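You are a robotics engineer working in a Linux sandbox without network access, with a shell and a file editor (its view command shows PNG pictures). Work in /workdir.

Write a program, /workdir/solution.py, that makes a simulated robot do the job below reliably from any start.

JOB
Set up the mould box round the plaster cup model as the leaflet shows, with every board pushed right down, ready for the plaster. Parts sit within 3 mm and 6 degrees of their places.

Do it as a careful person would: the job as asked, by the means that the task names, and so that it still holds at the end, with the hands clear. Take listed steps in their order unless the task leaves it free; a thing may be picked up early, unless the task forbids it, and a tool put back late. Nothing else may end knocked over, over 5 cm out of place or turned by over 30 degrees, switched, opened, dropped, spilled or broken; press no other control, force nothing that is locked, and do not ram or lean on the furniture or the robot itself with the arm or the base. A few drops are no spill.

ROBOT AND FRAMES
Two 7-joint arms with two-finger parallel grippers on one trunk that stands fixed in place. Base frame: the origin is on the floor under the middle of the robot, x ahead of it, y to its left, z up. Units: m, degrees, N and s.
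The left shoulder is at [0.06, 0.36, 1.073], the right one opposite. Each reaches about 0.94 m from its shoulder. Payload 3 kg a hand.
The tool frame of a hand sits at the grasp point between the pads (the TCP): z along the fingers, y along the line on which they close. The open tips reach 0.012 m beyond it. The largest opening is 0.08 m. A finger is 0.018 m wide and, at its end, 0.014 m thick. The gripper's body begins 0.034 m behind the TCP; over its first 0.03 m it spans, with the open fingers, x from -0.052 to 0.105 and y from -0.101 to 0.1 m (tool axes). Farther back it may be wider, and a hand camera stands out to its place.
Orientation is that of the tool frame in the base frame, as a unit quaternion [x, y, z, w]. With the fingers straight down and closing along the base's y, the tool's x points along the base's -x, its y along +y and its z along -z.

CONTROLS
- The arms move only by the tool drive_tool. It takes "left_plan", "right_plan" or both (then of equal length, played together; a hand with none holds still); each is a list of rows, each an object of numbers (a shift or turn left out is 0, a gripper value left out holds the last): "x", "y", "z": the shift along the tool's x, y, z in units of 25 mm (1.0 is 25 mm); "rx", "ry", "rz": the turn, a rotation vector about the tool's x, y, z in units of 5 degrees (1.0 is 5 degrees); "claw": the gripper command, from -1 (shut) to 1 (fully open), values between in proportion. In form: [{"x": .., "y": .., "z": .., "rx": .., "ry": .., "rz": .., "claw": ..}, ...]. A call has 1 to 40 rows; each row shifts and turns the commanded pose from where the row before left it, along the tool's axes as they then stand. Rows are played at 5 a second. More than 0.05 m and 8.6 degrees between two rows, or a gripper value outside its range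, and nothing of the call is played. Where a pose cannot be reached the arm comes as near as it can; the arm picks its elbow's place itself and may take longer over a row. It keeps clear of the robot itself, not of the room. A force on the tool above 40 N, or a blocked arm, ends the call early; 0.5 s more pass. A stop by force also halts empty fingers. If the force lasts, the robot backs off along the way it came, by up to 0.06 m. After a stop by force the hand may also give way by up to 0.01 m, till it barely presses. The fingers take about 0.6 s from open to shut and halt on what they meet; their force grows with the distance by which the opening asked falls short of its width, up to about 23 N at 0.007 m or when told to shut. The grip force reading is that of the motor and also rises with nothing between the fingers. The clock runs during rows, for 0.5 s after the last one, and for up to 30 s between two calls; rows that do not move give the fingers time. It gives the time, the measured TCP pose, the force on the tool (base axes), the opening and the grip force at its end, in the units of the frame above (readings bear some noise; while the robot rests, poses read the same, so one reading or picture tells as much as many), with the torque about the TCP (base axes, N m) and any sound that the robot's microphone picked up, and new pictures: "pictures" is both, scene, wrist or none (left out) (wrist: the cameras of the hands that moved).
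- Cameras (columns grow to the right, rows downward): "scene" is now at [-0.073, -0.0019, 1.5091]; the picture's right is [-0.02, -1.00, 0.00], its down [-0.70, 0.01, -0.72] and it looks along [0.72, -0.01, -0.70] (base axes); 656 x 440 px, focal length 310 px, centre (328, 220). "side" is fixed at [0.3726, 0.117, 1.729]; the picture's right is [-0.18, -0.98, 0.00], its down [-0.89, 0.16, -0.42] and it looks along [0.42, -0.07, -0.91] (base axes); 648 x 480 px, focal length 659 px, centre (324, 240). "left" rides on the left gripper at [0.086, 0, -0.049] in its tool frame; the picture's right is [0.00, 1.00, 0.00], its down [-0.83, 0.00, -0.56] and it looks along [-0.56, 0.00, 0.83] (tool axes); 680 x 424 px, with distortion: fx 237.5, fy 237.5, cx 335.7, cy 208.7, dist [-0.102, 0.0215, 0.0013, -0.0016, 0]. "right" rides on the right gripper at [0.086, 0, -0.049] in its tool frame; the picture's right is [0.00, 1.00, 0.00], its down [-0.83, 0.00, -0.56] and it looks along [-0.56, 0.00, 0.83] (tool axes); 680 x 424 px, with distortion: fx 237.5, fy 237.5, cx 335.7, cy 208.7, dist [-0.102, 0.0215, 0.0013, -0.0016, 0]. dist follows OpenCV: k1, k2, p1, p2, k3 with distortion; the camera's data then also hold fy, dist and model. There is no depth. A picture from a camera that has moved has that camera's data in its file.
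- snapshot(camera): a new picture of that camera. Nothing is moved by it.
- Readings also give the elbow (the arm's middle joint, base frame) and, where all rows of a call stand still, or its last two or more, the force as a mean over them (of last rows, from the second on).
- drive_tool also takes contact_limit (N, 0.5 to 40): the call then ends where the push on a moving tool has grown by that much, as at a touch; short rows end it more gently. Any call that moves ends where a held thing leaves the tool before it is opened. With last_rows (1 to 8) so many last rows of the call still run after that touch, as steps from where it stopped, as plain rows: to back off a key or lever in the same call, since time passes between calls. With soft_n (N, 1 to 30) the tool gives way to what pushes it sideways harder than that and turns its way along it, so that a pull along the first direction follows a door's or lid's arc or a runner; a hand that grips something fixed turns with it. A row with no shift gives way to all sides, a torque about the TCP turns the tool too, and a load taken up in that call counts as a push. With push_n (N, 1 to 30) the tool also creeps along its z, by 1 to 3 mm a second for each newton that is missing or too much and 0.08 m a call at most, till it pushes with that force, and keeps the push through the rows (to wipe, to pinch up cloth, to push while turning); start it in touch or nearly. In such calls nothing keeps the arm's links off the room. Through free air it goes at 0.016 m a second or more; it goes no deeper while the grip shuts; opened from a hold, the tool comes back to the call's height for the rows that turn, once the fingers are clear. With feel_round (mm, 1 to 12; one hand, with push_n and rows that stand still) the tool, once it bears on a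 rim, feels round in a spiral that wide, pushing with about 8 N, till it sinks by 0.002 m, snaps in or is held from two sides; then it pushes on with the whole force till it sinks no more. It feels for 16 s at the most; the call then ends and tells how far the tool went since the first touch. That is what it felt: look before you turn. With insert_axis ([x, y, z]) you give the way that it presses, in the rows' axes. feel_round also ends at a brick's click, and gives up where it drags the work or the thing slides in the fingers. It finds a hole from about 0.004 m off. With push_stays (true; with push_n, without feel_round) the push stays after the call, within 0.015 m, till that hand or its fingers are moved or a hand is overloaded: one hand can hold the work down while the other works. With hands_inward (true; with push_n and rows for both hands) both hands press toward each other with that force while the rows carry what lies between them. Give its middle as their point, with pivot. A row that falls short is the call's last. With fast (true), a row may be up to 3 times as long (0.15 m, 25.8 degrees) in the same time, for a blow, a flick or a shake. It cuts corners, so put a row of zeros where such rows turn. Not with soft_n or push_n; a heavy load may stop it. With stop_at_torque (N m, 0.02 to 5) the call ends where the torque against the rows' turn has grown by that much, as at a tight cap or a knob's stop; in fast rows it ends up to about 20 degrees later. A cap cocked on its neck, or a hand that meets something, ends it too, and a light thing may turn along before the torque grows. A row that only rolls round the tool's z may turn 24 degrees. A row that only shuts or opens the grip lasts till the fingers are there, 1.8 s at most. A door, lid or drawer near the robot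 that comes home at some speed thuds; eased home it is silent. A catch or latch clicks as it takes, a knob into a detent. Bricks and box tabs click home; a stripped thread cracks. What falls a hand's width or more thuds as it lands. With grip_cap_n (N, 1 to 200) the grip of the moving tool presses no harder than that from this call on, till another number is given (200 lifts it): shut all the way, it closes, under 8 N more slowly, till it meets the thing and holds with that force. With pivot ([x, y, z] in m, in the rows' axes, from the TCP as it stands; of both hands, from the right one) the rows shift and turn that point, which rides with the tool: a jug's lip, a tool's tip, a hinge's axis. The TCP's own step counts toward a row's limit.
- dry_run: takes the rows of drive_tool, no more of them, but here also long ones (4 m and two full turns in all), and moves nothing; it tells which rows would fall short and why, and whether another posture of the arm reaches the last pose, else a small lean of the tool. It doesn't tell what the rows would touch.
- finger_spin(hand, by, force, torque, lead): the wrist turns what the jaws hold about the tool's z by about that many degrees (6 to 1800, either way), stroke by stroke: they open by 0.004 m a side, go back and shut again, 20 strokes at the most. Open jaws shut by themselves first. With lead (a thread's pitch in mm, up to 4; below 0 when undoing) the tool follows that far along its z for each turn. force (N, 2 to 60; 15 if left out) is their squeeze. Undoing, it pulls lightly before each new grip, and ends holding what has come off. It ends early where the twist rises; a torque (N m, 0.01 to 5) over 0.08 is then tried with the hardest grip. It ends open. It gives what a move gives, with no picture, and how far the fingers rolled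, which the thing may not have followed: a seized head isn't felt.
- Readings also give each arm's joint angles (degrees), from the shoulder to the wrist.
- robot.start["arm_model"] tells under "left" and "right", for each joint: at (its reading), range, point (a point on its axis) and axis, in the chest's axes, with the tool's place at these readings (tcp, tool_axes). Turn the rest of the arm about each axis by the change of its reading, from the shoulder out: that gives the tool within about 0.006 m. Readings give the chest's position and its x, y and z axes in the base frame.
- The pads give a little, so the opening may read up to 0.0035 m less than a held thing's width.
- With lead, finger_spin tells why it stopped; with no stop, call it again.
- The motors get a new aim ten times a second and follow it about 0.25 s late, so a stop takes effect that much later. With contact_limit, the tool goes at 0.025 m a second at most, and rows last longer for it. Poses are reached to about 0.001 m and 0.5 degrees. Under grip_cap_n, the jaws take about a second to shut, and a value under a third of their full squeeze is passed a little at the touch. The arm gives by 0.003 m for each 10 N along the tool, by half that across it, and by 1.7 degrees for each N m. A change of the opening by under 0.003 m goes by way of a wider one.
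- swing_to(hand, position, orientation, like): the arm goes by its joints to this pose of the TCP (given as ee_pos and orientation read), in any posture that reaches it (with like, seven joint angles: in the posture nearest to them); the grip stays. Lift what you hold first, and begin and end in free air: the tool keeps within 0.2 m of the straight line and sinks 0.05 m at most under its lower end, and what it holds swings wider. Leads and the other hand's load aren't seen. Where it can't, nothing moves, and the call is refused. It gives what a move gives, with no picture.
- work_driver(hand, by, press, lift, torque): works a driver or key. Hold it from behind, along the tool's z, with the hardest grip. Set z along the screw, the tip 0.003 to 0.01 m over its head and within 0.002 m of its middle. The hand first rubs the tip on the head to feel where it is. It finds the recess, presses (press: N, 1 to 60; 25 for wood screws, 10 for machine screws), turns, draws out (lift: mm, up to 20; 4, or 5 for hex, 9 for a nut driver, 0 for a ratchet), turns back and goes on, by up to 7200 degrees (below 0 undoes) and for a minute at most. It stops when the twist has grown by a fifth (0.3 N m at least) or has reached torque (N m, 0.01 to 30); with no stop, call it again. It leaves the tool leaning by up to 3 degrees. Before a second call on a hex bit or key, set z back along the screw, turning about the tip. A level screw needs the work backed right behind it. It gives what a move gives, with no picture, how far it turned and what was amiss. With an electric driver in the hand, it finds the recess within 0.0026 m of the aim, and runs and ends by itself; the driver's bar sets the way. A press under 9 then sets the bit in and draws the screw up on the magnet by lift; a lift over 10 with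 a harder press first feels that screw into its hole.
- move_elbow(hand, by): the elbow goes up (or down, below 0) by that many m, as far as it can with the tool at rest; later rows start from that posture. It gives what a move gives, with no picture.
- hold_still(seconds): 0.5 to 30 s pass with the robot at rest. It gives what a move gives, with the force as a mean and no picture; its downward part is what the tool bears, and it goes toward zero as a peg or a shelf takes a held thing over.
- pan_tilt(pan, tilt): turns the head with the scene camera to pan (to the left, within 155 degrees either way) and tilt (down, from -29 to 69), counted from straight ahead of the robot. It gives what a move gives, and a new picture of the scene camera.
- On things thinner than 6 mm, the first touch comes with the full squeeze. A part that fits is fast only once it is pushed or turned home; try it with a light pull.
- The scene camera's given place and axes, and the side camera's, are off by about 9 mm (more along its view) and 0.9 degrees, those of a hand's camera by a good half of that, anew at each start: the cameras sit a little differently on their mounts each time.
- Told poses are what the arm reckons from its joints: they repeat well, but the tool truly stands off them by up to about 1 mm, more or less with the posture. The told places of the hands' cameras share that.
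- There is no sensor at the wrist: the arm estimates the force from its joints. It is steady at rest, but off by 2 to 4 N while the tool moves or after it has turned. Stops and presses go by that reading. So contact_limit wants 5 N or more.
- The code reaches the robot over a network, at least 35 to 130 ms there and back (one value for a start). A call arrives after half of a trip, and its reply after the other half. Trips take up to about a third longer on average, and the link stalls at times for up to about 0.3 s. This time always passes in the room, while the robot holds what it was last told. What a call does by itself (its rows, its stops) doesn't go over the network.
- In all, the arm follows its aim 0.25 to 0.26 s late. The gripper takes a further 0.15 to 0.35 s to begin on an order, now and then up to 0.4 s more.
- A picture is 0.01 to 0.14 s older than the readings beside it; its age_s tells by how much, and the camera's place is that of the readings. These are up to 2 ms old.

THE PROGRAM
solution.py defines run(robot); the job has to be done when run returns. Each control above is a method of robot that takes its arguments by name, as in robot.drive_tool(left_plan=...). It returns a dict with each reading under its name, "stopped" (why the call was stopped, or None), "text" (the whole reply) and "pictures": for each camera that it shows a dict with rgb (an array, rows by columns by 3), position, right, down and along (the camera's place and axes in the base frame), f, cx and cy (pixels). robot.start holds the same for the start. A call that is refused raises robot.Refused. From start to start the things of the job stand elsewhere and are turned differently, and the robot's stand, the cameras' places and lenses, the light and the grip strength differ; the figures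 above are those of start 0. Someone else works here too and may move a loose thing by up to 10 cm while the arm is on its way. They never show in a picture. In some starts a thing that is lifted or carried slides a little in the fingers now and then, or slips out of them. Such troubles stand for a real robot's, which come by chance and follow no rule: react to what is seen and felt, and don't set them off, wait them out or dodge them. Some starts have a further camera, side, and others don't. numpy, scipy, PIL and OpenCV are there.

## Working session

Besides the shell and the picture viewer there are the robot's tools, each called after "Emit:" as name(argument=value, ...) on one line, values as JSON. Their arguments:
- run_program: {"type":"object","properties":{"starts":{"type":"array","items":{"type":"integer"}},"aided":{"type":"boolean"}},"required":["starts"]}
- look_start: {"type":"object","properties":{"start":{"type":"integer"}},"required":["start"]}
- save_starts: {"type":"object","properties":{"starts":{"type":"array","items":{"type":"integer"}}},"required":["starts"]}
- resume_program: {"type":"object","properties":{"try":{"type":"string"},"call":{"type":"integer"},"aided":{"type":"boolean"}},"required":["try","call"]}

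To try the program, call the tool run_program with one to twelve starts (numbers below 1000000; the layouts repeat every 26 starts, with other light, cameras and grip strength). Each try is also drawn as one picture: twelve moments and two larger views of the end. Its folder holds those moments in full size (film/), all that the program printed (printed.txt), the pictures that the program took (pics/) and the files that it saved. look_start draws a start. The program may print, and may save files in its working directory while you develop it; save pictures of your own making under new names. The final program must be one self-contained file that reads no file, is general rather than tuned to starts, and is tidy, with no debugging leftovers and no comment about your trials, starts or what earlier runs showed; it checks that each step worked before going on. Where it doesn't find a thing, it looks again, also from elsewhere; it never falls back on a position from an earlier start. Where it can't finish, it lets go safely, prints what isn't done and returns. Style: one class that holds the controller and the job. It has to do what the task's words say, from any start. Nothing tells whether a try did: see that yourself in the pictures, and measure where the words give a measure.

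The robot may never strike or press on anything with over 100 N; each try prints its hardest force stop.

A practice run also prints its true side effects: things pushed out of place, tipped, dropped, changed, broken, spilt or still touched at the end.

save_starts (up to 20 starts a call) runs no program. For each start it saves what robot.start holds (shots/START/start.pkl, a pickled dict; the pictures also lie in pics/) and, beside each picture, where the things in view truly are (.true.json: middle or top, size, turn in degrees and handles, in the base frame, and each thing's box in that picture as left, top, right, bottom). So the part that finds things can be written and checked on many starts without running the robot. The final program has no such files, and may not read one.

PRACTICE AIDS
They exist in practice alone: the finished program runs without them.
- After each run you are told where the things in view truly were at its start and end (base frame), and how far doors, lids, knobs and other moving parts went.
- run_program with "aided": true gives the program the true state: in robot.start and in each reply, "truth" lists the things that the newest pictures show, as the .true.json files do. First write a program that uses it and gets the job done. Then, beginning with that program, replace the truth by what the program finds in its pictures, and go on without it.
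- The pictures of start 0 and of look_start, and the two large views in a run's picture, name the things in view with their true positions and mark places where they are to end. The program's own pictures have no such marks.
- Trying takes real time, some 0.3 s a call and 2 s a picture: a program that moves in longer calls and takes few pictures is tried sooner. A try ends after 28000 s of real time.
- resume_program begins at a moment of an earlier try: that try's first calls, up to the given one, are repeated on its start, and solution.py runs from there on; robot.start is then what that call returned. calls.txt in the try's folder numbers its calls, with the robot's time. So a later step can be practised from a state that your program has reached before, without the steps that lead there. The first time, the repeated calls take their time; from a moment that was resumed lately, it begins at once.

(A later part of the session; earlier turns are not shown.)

```bash
cd /workdir && cat build.sh && cat src/a_head.py src/b_motion.py
```

```text
#!/bin/bash
# usage: build.sh [tail]   (default: the final tail)
cd /workdir
cat src/*.py > /tmp/prog.py
cat /tmp/prog.py ${1:-dev/final_tail.py} > solution.py
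python -m py_compile solution.py && wc -l solution.py
"""Set up the mould box round the plaster cup model, in the leaflet's order.

Lengths are in metres and angles in degrees. A pose is a 4 x 4 matrix in the base frame.
A part's own frame has its origin in the middle of its underside, with z up.
"""
from collections import Counter
from functools import cache, partial
from itertools import combinations, product
from types import SimpleNamespace as Record

import cv2
import numpy as np
from scipy.ndimage import distance_transform_edt, gaussian_filter, map_coordinates
from scipy.optimize import least_squares
from scipy.spatial.transform import Rotation

TABLE = 0.74
PLATE_HALF, PLATE_THICK = 0.09, 0.024
PLATE_TOP = TABLE + PLATE_THICK
GROOVE_AT, GROOVE_WIDTH, GROOVE_HALF, GROOVE_DEPTH = 0.0595, 0.0097, 0.0803, 0.005
PIN_AT, PIN_HEIGHT = 0.0375, 0.008
SPINDLE_RADIUS, SPINDLE_HEIGHT = 0.006, 0.034
BOARD_HALF, BOARD_THICK, BEVEL = 0.08, 0.009, 0.0007
RACK_HALF, RACK_FLOOR, RACK_HEIGHT, RACK_PITCH = 0.055, 0.006, 0.022, 0.037
LEAFLET_HEIGHT = 0.27

# Round parts: (radius, height) of their outline from the bottom up.
ROUND = {
    'key': [(0.0093, 0.0), (0.0093, 0.009), (0.0084, 0.0118), (0.0066, 0.0140), (0.0036, 0.0156), (0.001, 0.016)],
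    'collar': [(0.0293, 0.0), (0.0293, 0.0112), (0.0285, 0.012)],
    'cup': [(0.027, 0.0), (0.0268, 0.012), (0.0255, 0.024), (0.0225, 0.036), (0.0175, 0.045)],
    'ring': [(0.0148, 0.0), (0.0148, 0.0092), (0.014, 0.010)],
}
CUP_PIN = [(0.004, 0.045), (0.004, 0.051), (0.003, 0.052)]
# Boards: height, and their cuts as (place along the board, depth); a depth below 0 is cut from below.
BOARD = {
    'pale': (0.085, [(-GROOVE_AT, 0.0425), (GROOVE_AT, 0.0425)]),
    'dark': (0.085, [(-GROOVE_AT, -0.0425), (0.0, 0.005), (GROOVE_AT, -0.0425)]),
    'bar': (0.034, [(-GROOVE_AT, -0.005), (GROOVE_AT, -0.005)]),
}
# The leaflet's steps: the part, its place on the plate (x toward the leaflet), its turn there,
# and how far it slides down into that place.
STEPS = [('key', (x * PIN_AT, y * PIN_AT, PLATE_THICK), 0.0, PIN_HEIGHT) for x, y in product((1, -1), (-1, 1))] \
    + [('collar', (0.0, 0.0, PLATE_THICK), 0.0, SPINDLE_HEIGHT),
       ('cup', (0.0, 0.0, PLATE_THICK + 0.012), 0.0, SPINDLE_HEIGHT - 0.012),
       ('ring', (0.0, 0.0, PLATE_THICK + 0.057), 0.0, 0.007)] \
    + [('pale', (x * GROOVE_AT, 0.0, PLATE_THICK - GROOVE_DEPTH), 90.0, GROOVE_DEPTH) for x in (1, -1)] \
    + [('dark', (0.0, y * GROOVE_AT, PLATE_THICK - GROOVE_DEPTH), 0.0, 0.0425) for y in (1, -1)] \
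    + [('bar', (0.0, 0.0, PLATE_THICK - GROOVE_DEPTH + 0.075), 90.0, 0.01)]
# How a thing is held: its width, and the height of the fingertips above its underside.
HOLD = {'key': (0.0186, 0.002), 'collar': (0.0586, 0.002), 'cup': (0.054, 0.008), 'ring': (0.0296, 0.002),
        'pale': (BOARD_THICK, 0.067), 'dark': (BOARD_THICK, 0.067), 'bar': (BOARD_THICK, 0.0195),
        'spindle': (2 * SPINDLE_RADIUS, 0.019), 'cup top': (0.049, 0.029)}
GRIP_ALONG = {'pale': (0.0, -0.018, 0.018, -0.036, 0.036), 'dark': (-0.018, 0.018, -0.036, 0.036),
              'bar': (0.0, -0.018, 0.018, -0.036, 0.036, -0.054, 0.054, -0.07, 0.07)}

# How well a pixel matches a material. Its red and its blue are logarithms of their ratio to its green,
# and its light is its brightest channel, all counted from the colour of the table.
MATERIALS = {
    'table': lambda red, blue, light: ramp(light, 0.35, 0.5) * band(red, -0.1, 0.13, 0.05) * band(blue, -0.18, 0.14, 0.06),
    'plate': lambda red, blue, light: ramp(red, -0.08, -0.18) * band(blue, -0.3, 0.17, 0.1),
    'key': lambda red, blue, light: ramp(blue, -0.3, -0.6) * ramp(red + 0.3 * blue, 0.12, 0.04) * ramp(light, 0.3, 0.45),
    'brass': lambda red, blue, light: ramp(blue, -0.15, -0.4) * ramp(red + 0.3 * blue, 0.14, 0.06) * ramp(light, 0.3, 0.45),
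    'collar': lambda red, blue, light: ramp(blue, 0.15, 0.3) * ramp(red, -0.05, -0.15),
    'cup': lambda red, blue, light: ramp(light, 0.35, 0.5) * band(red, -0.09, 0.15, 0.06) * band(blue, -0.33, 0.17, 0.1),
    'ring': lambda red, blue, light: ramp(light, 0.7, 0.4) * band(red, -0.14, 0.2 + ramp(light, 0.26, 0.0), 0.07)
    * band(blue, -0.21 - 3.0 * ramp(light, 0.26, 0.0), 0.25, 0.1),
    'black': lambda red, blue, light: MATERIALS['ring'](red, blue, 0.5 * light) * ramp(light, 0.65, 0.12),
    'pale': lambda red, blue, light: band(red, 0.045, 0.37, 0.06) * ramp(blue, -0.06, -0.13) * ramp(light - red, 0.0, 0.2),
    'dark': lambda red, blue, light: band(red, 0.16, 0.78, 0.15) * ramp(light, 0.8, 0.62) * ramp(blue + 2.6 * red, -0.15, 0.05),
    'pale top': lambda red, blue, light: band(red, 0.04, 0.22, 0.06) * band(blue, -0.5, -0.08, 0.07) * ramp(light, 0.7, 0.9),
    'dark top': lambda red, blue, light: band(red, 0.26, 0.6, 0.14) * band(light, 0.33, 0.68, 0.12) * ramp(blue, -0.9, -0.7),
    'bar': lambda red, blue, light: ramp(red, 0.6, 0.8) * ramp(light, 0.15, 0.28),
}

HANDS = ('left', 'right')
WRIST_BACK, WRIST_OFFSET, ARM_LENGTH = 0.207, 0.088, 0.719
TURN_MIDDLE, TURN_RANGE = {'left': -45.0, 'right': 45.0}, 150.0
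OPEN, TIP = 0.08, 0.012
HIGH, HOVER, EASY_REACH = 1.05, 0.06, 0.778


def pose(place=(0.0, 0.0, 0.0), yaw=0.0, pitch=0.0):
    """A frame at this place, turned about the vertical and then about its own y."""
    cy, sy, cp, sp = np.cos(np.radians(yaw)), np.sin(np.radians(yaw)), np.cos(np.radians(pitch)), np.sin(np.radians(pitch))
    return np.array([[cy * cp, -sy, cy * sp, place[0]], [sy * cp, cy, sy * sp, place[1]],
                     [-sp, 0.0, cp, place[2]], [0.0, 0.0, 0.0, 1.0]])


def hand_pose(place, yaw=0.0, tilt=0.0):
    """Fingers down, the camera looking toward yaw; a tilt above 0 leans the fingertips that way."""
    return pose(place, yaw, 180.0 - tilt)


def rigid(place, matrix):
    out = np.eye(4)
    out[:3, :3], out[:3, 3] = matrix, place
    return out


def nudge(step):
    """The frame for a shift (first three numbers) and a rotation vector (last three)."""
    return rigid(step[:3], Rotation.from_rotvec(step[3:]).as_matrix())


def inverse(frame):
    return rigid(-frame[:3, :3].T @ frame[:3, 3], frame[:3, :3].T)


def apply(frame, points):
    return np.asarray(points) @ frame[:3, :3].T + frame[:3, 3]


def shifted(frame, shift):
    return rigid(frame[:3, 3] + shift, frame[:3, :3])


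def raised(frame, height):
    return shifted(frame, (0.0, 0.0, height))


def gap(first, second):
    """The level distance between two frames."""
    return np.linalg.norm(first[:2, 3] - second[:2, 3])


def yaw_of(frame):
    return np.degrees(np.arctan2(-frame[0, 1], frame[1, 1]))


def wrap(angle, period=360.0):
    return (angle + period / 2) % period - period / 2


def heading(angle):
    return np.array([np.cos(np.radians(angle)), np.sin(np.radians(angle)), 0.0])


def unit(vectors):
    return vectors / np.maximum(np.linalg.norm(vectors, axis=-1, keepdims=True), 1e-12)


def ramp(value, zero, one):
    return np.clip((value - zero) / (one - zero), 0.0, 1.0)


def band(value, low, high, soft):
    return ramp(value, low - soft / 2, low + soft / 2) * ramp(value, high + soft / 2, high - soft / 2)


def corners(low, high):
    return np.array(list(product(*zip(low, high))))


def finger_boxes(opening):
    """Both fingers as boxes (low corner, high corner) in the tool frame."""
    half = opening / 2
    steps = [(0.0092, 0.0, 0.0145, -0.008, 0.012), (0.0095, 0.006, 0.020, -0.018, -0.008),
             (0.0105, 0.003, 0.027, -0.036, -0.018)]
    boxes = []
    for wide, inner, outer, top, tip in steps:
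        boxes.append(((-wide, half + inner, top), (wide, half + outer, tip)))
        boxes.append(((-wide, -half - outer, top), (wide, -half - inner, tip)))
    return boxes


def body_boxes():
    """The gripper's body, its camera and the wrist as boxes in the tool frame."""
    return [((-0.022, -0.102, -0.06), (0.022, 0.102, -0.034)), ((-0.033, -0.104, -0.13), (0.033, 0.104, -0.06)),
            ((-0.054, -0.02, -0.10), (-0.02, 0.02, -0.04)), ((0.072, -0.018, -0.09), (0.113, 0.018, -0.055)),
            ((0.083, -0.018, -0.06), (0.10, 0.018, -0.043)), ((0.03, -0.01, -0.10), (0.08, 0.01, -0.062)),
            ((-0.06, -0.09, -0.28), (0.06, 0.09, -0.11))]


def part_boxes(kind):
    """A part as boxes in its own frame."""
    if kind == 'plate':
        return [((-PLATE_HALF, -PLATE_HALF, 0.0), (PLATE_HALF, PLATE_HALF, PLATE_THICK))]
    if kind == 'spindle':
        return [((-SPINDLE_RADIUS, -SPINDLE_RADIUS, 0.0), (SPINDLE_RADIUS, SPINDLE_RADIUS, SPINDLE_HEIGHT))]
    if kind in ROUND:
        rings = ROUND[kind] + (CUP_PIN if kind == 'cup' else [])
        return [((-r, -r, z0), (r, r, z1)) for (r, z0), (_, z1) in zip(rings, rings[1:]) if z1 > z0]
    height, cuts = BOARD[kind]
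    spans, start = [], -BOARD_HALF
    for at, depth in cuts:
        spans.append((start, at - GROOVE_WIDTH / 2, 0.0, height))
        start = at + GROOVE_WIDTH / 2
        spans.append((at - GROOVE_WIDTH / 2, start, max(0.0, -depth), height - max(0.0, depth)))
    spans.append((start, BOARD_HALF, 0.0, height))
    return [((x0, -BOARD_THICK / 2, z0), (x1, BOARD_THICK / 2, z1)) for x0, x1, z0, z1 in spans]


def box_skin(low, high, cell=0.004):
    """Points all over a box's faces."""
    axes = [np.linspace(a, b, int((b - a) / cell) + 2) for a, b in zip(low, high)]
    points = np.stack(np.meshgrid(*axes), -1).reshape(-1, 3)
    return points[((points == low) | (points == high)).any(1)]


@cache
def part_skin(kind):
    """Points all over a part, in its own frame."""
    if kind == 'plate':
        return np.vstack([box_skin((-PLATE_HALF, -PLATE_HALF, PLATE_THICK / 2), (PLATE_HALF, PLATE_HALF, PLATE_THICK), 0.006)]
                         + [round_skin([(0.003, PIN_HEIGHT)], 6) + (x, y, PLATE_THICK) for x, y in product((-PIN_AT, PIN_AT), repeat=2)])
    if kind == 'spindle':
        return round_skin([(SPINDLE_RADIUS, z) for z in np.linspace(0.0, SPINDLE_HEIGHT, 8)], 12)
    if kind in BOARD:
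        return box_skin((-BOARD_HALF, -BOARD_THICK / 2, 0.0), (BOARD_HALF, BOARD_THICK / 2, BOARD[kind][0]), 0.006)
    radii, heights = np.transpose(ROUND[kind] + (CUP_PIN if kind == 'cup' else []))
    return round_skin([(np.interp(z, heights, radii), z) for z in np.linspace(0.0, heights[-1], int(heights[-1] / 0.003) + 2)], 32)


def distance(points, boxes):
    """The least distance from the points to the boxes; below 0 where a point is inside one."""
    if not len(points):
        return np.inf
    low, high = np.array(boxes).transpose(1, 0, 2)[:, :, None]
    beyond = np.maximum(low - points, points - high)
    return float((np.linalg.norm(np.maximum(beyond, 0.0), axis=-1) + np.minimum(beyond.max(-1), 0.0)).min())


def grip_pose(kind, tilt, along=0.0):
    """The hand's pose in the frame of the thing that it holds, with the pads' lowest part on the thing."""
    frame = hand_pose((0.0, 0.0, 0.0), 0.0, tilt)
    touch, corner = apply(frame, [(0.005 * np.clip(tilt / 30.0, -1, 1), 0.0, TIP), (0.009 * np.sign(tilt), 0.0, TIP)])
    return shifted(frame, (along - touch[0], 0.0, HOLD[kind][1] - corner[2]))


def hidden(eye, points, solids, margin):
    """Which points lie behind one of the solids, each a frame with its boxes."""
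    out = np.zeros(len(points), bool)
    for frame, boxes in solids:
        back = inverse(frame)
        start = apply(back, eye)
        way = apply(back, points) - start
        way[np.abs(way) < 1e-9] = 1e-9
        for low, high in boxes:
            a, b = (np.array(low) - margin - start) / way, (np.array(high) + margin - start) / way
            enter, leave = np.minimum(a, b).max(1), np.maximum(a, b).min(1)
            out |= (enter < leave) & (enter < 1.0) & (leave > 0.0)
    return out


def plate_edges(eye):
    """Points on the edges of the plate's top, their direction, and the side that looks brighter."""
    rows = []
    beside = np.r_[np.linspace(-0.05, 0.05, 26), -0.077, -0.073, -0.069, 0.069, 0.073, 0.077]
    for quarter in range(4):
        turn = pose((0.0, 0.0, PLATE_THICK), 90.0 * quarter)
        edge = [(GROOVE_AT + side * GROOVE_WIDTH / 2, y, side) for side in (-1, 1) for y in beside]
        edge += [(GROOVE_HALF, side * GROOVE_AT + y, 1) for side in (-1, 1) for y in (-0.002, 0.0, 0.002)]
        if eye @ turn[:3, 0] < PLATE_HALF:
            edge += [(PLATE_HALF, y, 1) for y in np.linspace(-0.085, 0.085, 30)]
        edge = np.array(edge)
        rows.append((apply(turn, edge * (1, 1, 0)), np.tile(turn[:3, 1], (len(edge), 1)), edge[:, 2:] * turn[:3, 0]))
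    return [np.vstack(column) for column in zip(*rows)]


def round_skin(rings, count=90):
    angle = np.linspace(0, 2 * np.pi, count, endpoint=False)
    return np.vstack([np.c_[r * np.cos(angle), r * np.sin(angle), np.full(count, z)] for r, z in rings])


def round_edges(rings, eye, count=48):
    """Points on the outline of a round body as seen from the eye, their direction, and the way out."""
    skin = round_skin(rings)
    along = unit(skin.mean(0) - eye)
    across = unit(np.cross(along, (0.31, 0.53, 0.79)))
    flat = (skin - eye) @ np.c_[across, np.cross(along, across)] / ((skin - eye) @ along)[:, None]
    order = cv2.convexHull((flat * 1000).astype(np.float32), returnPoints=False)[:, 0]
    order = np.r_[order, order[0]]
    run = np.r_[0, np.cumsum(np.linalg.norm(np.diff(flat[order], axis=0), axis=1))]
    at = (np.arange(count) + 0.5) / count * run[-1]
    points = np.stack([np.interp(at, run, skin[order, axis]) for axis in range(3)], 1)
    tangents = unit(np.diff(skin[order], axis=0))[np.searchsorted(run, at) - 1]
    return points, tangents, points - skin.mean(0)


def board_edges(kind, eye):
    """Points on the outline of a board as seen from the eye, their direction, and the way out."""
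    height, cuts = BOARD[kind]
    x, y, z = np.eye(3)
    half = GROOVE_WIDTH / 2
    rims = [(side * BOARD_HALF * x, side * BOARD_HALF * x + height * z, side * x) for side in (-1, 1)]
    knees = []
    for level, up in ((height, 1), (0.0, -1)):
        mine = [(at, abs(depth)) for at, depth in cuts if depth * up > 0]
        stops = [-BOARD_HALF] + [at + side * half for at, _ in mine for side in (-1, 1)] + [BOARD_HALF]
        for a, b in zip(stops[::2], stops[1::2]):
            rims.append((a * x + level * z, b * x + level * z, up * z))
            knees += [(a * x + level * z, -x, up * z), (b * x + level * z, x, up * z)]
        for (at, depth), side in product(mine, (-1, 1)):
            mouth = (at + side * half) * x + level * z
            rims.append((mouth, mouth - up * depth * z, -side * x))
    edges = [(a + side * BOARD_THICK / 2 * y, b + side * BOARD_THICK / 2 * y, face, side * y)
             for a, b, face in rims for side in (-1, 1)]
    edges += [(knee - BOARD_THICK / 2 * y, knee + BOARD_THICK / 2 * y, first, second) for knee, first, second in knees]
    rows = []
    for a, b, first, second in edges:
        if ((eye - a) @ first > 0) == ((eye - a) @ second > 0):
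            continue
        length = np.linalg.norm(b - a)
        count = max(5, int(length / 0.004))
        spare = min(0.0025, length / 3)
        points = a + np.linspace(spare, length - spare, count)[:, None] * unit(b - a)
        out = unit(np.cross(b - a, points - eye))
        out *= np.sign(out @ (first + second))[:, None]
        inset = np.where((out @ first > out @ second)[:, None], second, first)
        rows.append((points - BEVEL * inset, np.tile(unit(b - a), (count, 1)), out))
    points, tangents, outward = (np.vstack(column) for column in zip(*rows))
    shown = ~hidden(eye, points + 0.0012 * outward, [(np.eye(4), part_boxes(kind))], -0.0003)
    return points[shown], tangents[shown], outward[shown]



def shape_of(kind, screens, offset=np.eye(4)):
    """What to look for of a thing: its edges, the material inside them, and the solids that may hide them."""
    if kind == 'plate':
        edges, material = plate_edges, None
    elif kind == 'cup':
        edges, material = partial(round_edges, CUP_PIN), 'brass'
    else:
        edges, material = partial(board_edges, kind) if kind in BOARD else partial(round_edges, ROUND[kind]), kind
    return Record(edges=edges, material=material, screens=screens, offset=offset)

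class MouldBox:
    """The controller of the two arms, and the job."""

    def __init__(self, robot):
        self.robot = robot
        self.reading = dict(robot.start)
        chest = rigid(robot.start['chest position'], np.array(robot.start['chest axes']).T)
        self.shoulder = {hand: apply(chest, robot.start['arm_model'][hand]['point'][1]) for hand in HANDS}
        self.aim = {hand: self.tool(hand) for hand in HANDS}
        self.told_mount = {hand: inverse(self.tool(hand)) @ self.told_camera(robot.start['pictures'][hand])
                           for hand in HANDS}
        self.mount = dict(self.told_mount)
        self.white = {}
        self.plate = None
        self.leaflet = None
        self.clutter = np.zeros((0, 3))
        self.loose = []
        self.refused = []
        self.active = None
        self.steps = [Record(kind=kind, seat=pose(place, yaw), depth=depth, done=False) for kind, place, yaw, depth in STEPS]

    # ------------------------------------------------------------------ moving

    def call(self, control, **arguments):
        reply = getattr(self.robot, control)(**arguments)
        self.reading.update(reply)
        return reply

    def tool(self, hand):
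        """The measured pose of a hand."""
        return rigid(self.reading[hand + '_ee_pos'], Rotation.from_quat(self.reading[hand + '_orientation']).as_matrix())

    def opening(self, hand):
        return self.reading[hand + '_opening']

    def force(self, hand):
        return np.array(self.reading[hand + '_ft_force'])

    def azimuth(self, hand, place):
        return np.degrees(np.arctan2(place[1] - self.shoulder[hand][1], place[0] - self.shoulder[hand][0]))

    def wrist_turn(self, hand, frame):
        """The hand's yaw counted from the way the arm points, on the side to which the wrist can turn."""
        return wrap(yaw_of(frame) - self.azimuth(hand, frame[:3, 3]) - TURN_MIDDLE[hand]) + TURN_MIDDLE[hand]

    def slack(self, hand, frame):
        """How far the arm is from being stretched at this pose."""
        way = frame[:3, 3] - WRIST_BACK * frame[:3, 2] - self.shoulder[hand]
        along = way @ frame[:3, 2]
        return ARM_LENGTH - np.hypot(along, np.sqrt(max(way @ way - along ** 2, 0.0)) - WRIST_OFFSET)

    def between(self, hand, start, goal, step=0.04, turn=8.0):
        """The poses of a straight move, which turns the way round that the wrist allows."""
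        yaws = [self.wrist_turn(hand, end) + self.azimuth(hand, end[:3, 3]) for end in (start, goal)]
        leans = [pose(yaw=-yaw)[:3, :3] @ end[:3, :3] for yaw, end in zip(yaws, (start, goal))]
        lean = Rotation.from_matrix(leans[0].T @ leans[1]).as_rotvec()
        shift = goal[:3, 3] - start[:3, 3]
        angle = abs(yaws[1] - yaws[0]) + np.degrees(np.linalg.norm(lean))
        count = int(np.ceil(max(np.linalg.norm(shift) / step, angle / turn, 1.0)))
        return [pose(start[:3, 3] + t * shift, yaws[0] + t * (yaws[1] - yaws[0]))
                @ rigid((0, 0, 0), leans[0] @ Rotation.from_rotvec(t * lean).as_matrix())
                for t in np.arange(1, count + 1) / count]

    @staticmethod
    def rows(start, path):
        out = []
        for here, there in zip([start] + path, path):
            step = inverse(here) @ there
            turn = Rotation.from_matrix(step[:3, :3]).as_rotvec(degrees=True)
            out.append(dict(zip(('x', 'y', 'z', 'rx', 'ry', 'rz'), map(float, np.r_[step[:3, 3] / 0.025, turn / 5.0]))))
        return out

    def move(self, hand, *goals, step=0.04, turn=8.0, rest=1, opening=None, **options):
        """Go through these poses. Returns why the move was stopped, or None."""
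        path = []
        for goal in goals:
            path += self.between(hand, path[-1] if path else self.aim[hand], goal, step, turn)
        path += [goals[-1]] * rest
        rows = self.rows(self.aim[hand], path)
        if opening is not None:
            rows[0]['claw'] = float(np.clip(2 * opening / OPEN - 1, -1, 1))
        for first in range(0, len(rows), 40):
            stopped = self.call('drive_tool', **{hand + '_plan': rows[first:first + 40]}, **options)['stopped']
            if stopped:
                self.aim[hand] = self.tool(hand)
                return stopped
        self.aim[hand] = goals[-1]
        return None

    def miss(self, hand, goal):
        """What the hand lacks to be at the goal: shift, and turn in degrees, in base axes."""
        tool = self.tool(hand)
        return goal[:3, 3] - tool[:3, 3], Rotation.from_matrix(goal[:3, :3] @ tool[:3, :3].T).as_rotvec(degrees=True)

    def settle(self, hand, goal, near=0.0006, square=0.35, tries=4):
        """In free air, take out what is left of the error, on those axes where it is over a step's half."""
        for _ in range(tries):
            shift, turn = self.miss(hand, goal)
            shift, turn = shift * (np.abs(shift) > near), turn * (np.abs(turn) > square)
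            if not (shift.any() or turn.any()):
                break
            self.aim[hand] = rigid(goal[:3, 3] - shift, Rotation.from_rotvec(-turn, degrees=True).as_matrix() @ goal[:3, :3])
            self.move(hand, goal)

    def go(self, hand, *goals, **options):
        """A move through free air. Returns whether the hand has arrived."""
        if self.move(hand, *goals, **options):
            return False
        self.settle(hand, goals[-1], near=0.002, square=1.0, tries=2)
        shift, turn = self.miss(hand, goals[-1])
        return np.linalg.norm(shift) < 0.005 and np.linalg.norm(turn) < 2.5

    def set_fingers(self, hand, opening):
        self.call('drive_tool', **{hand + '_plan': [{'claw': float(np.clip(2 * opening / OPEN - 1, -1, 1))}]})

    def within_reach(self, hand, frame, spare=0.025):
        """This pose, drawn in toward the shoulder as far as is needed."""
        while self.slack(hand, frame) < spare:
            frame = shifted(frame, -0.005 * heading(self.azimuth(hand, frame[:3, 3])))
        return frame

    def park(self, hand):
        """Take a hand up and back to its own side."""
        side = np.sign(self.shoulder[hand][1])
        home = hand_pose(np.r_[self.shoulder[hand][:2] + (0.36, 0.02 * side), HIGH + 0.02])
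        here = self.aim[hand]
        if np.linalg.norm(here[:3, 3] - home[:3, 3]) > 0.01:
            self.go(hand, self.within_reach(hand, raised(here, max(0.0, HIGH - here[2, 3])), 0.005), home, step=0.048)
```

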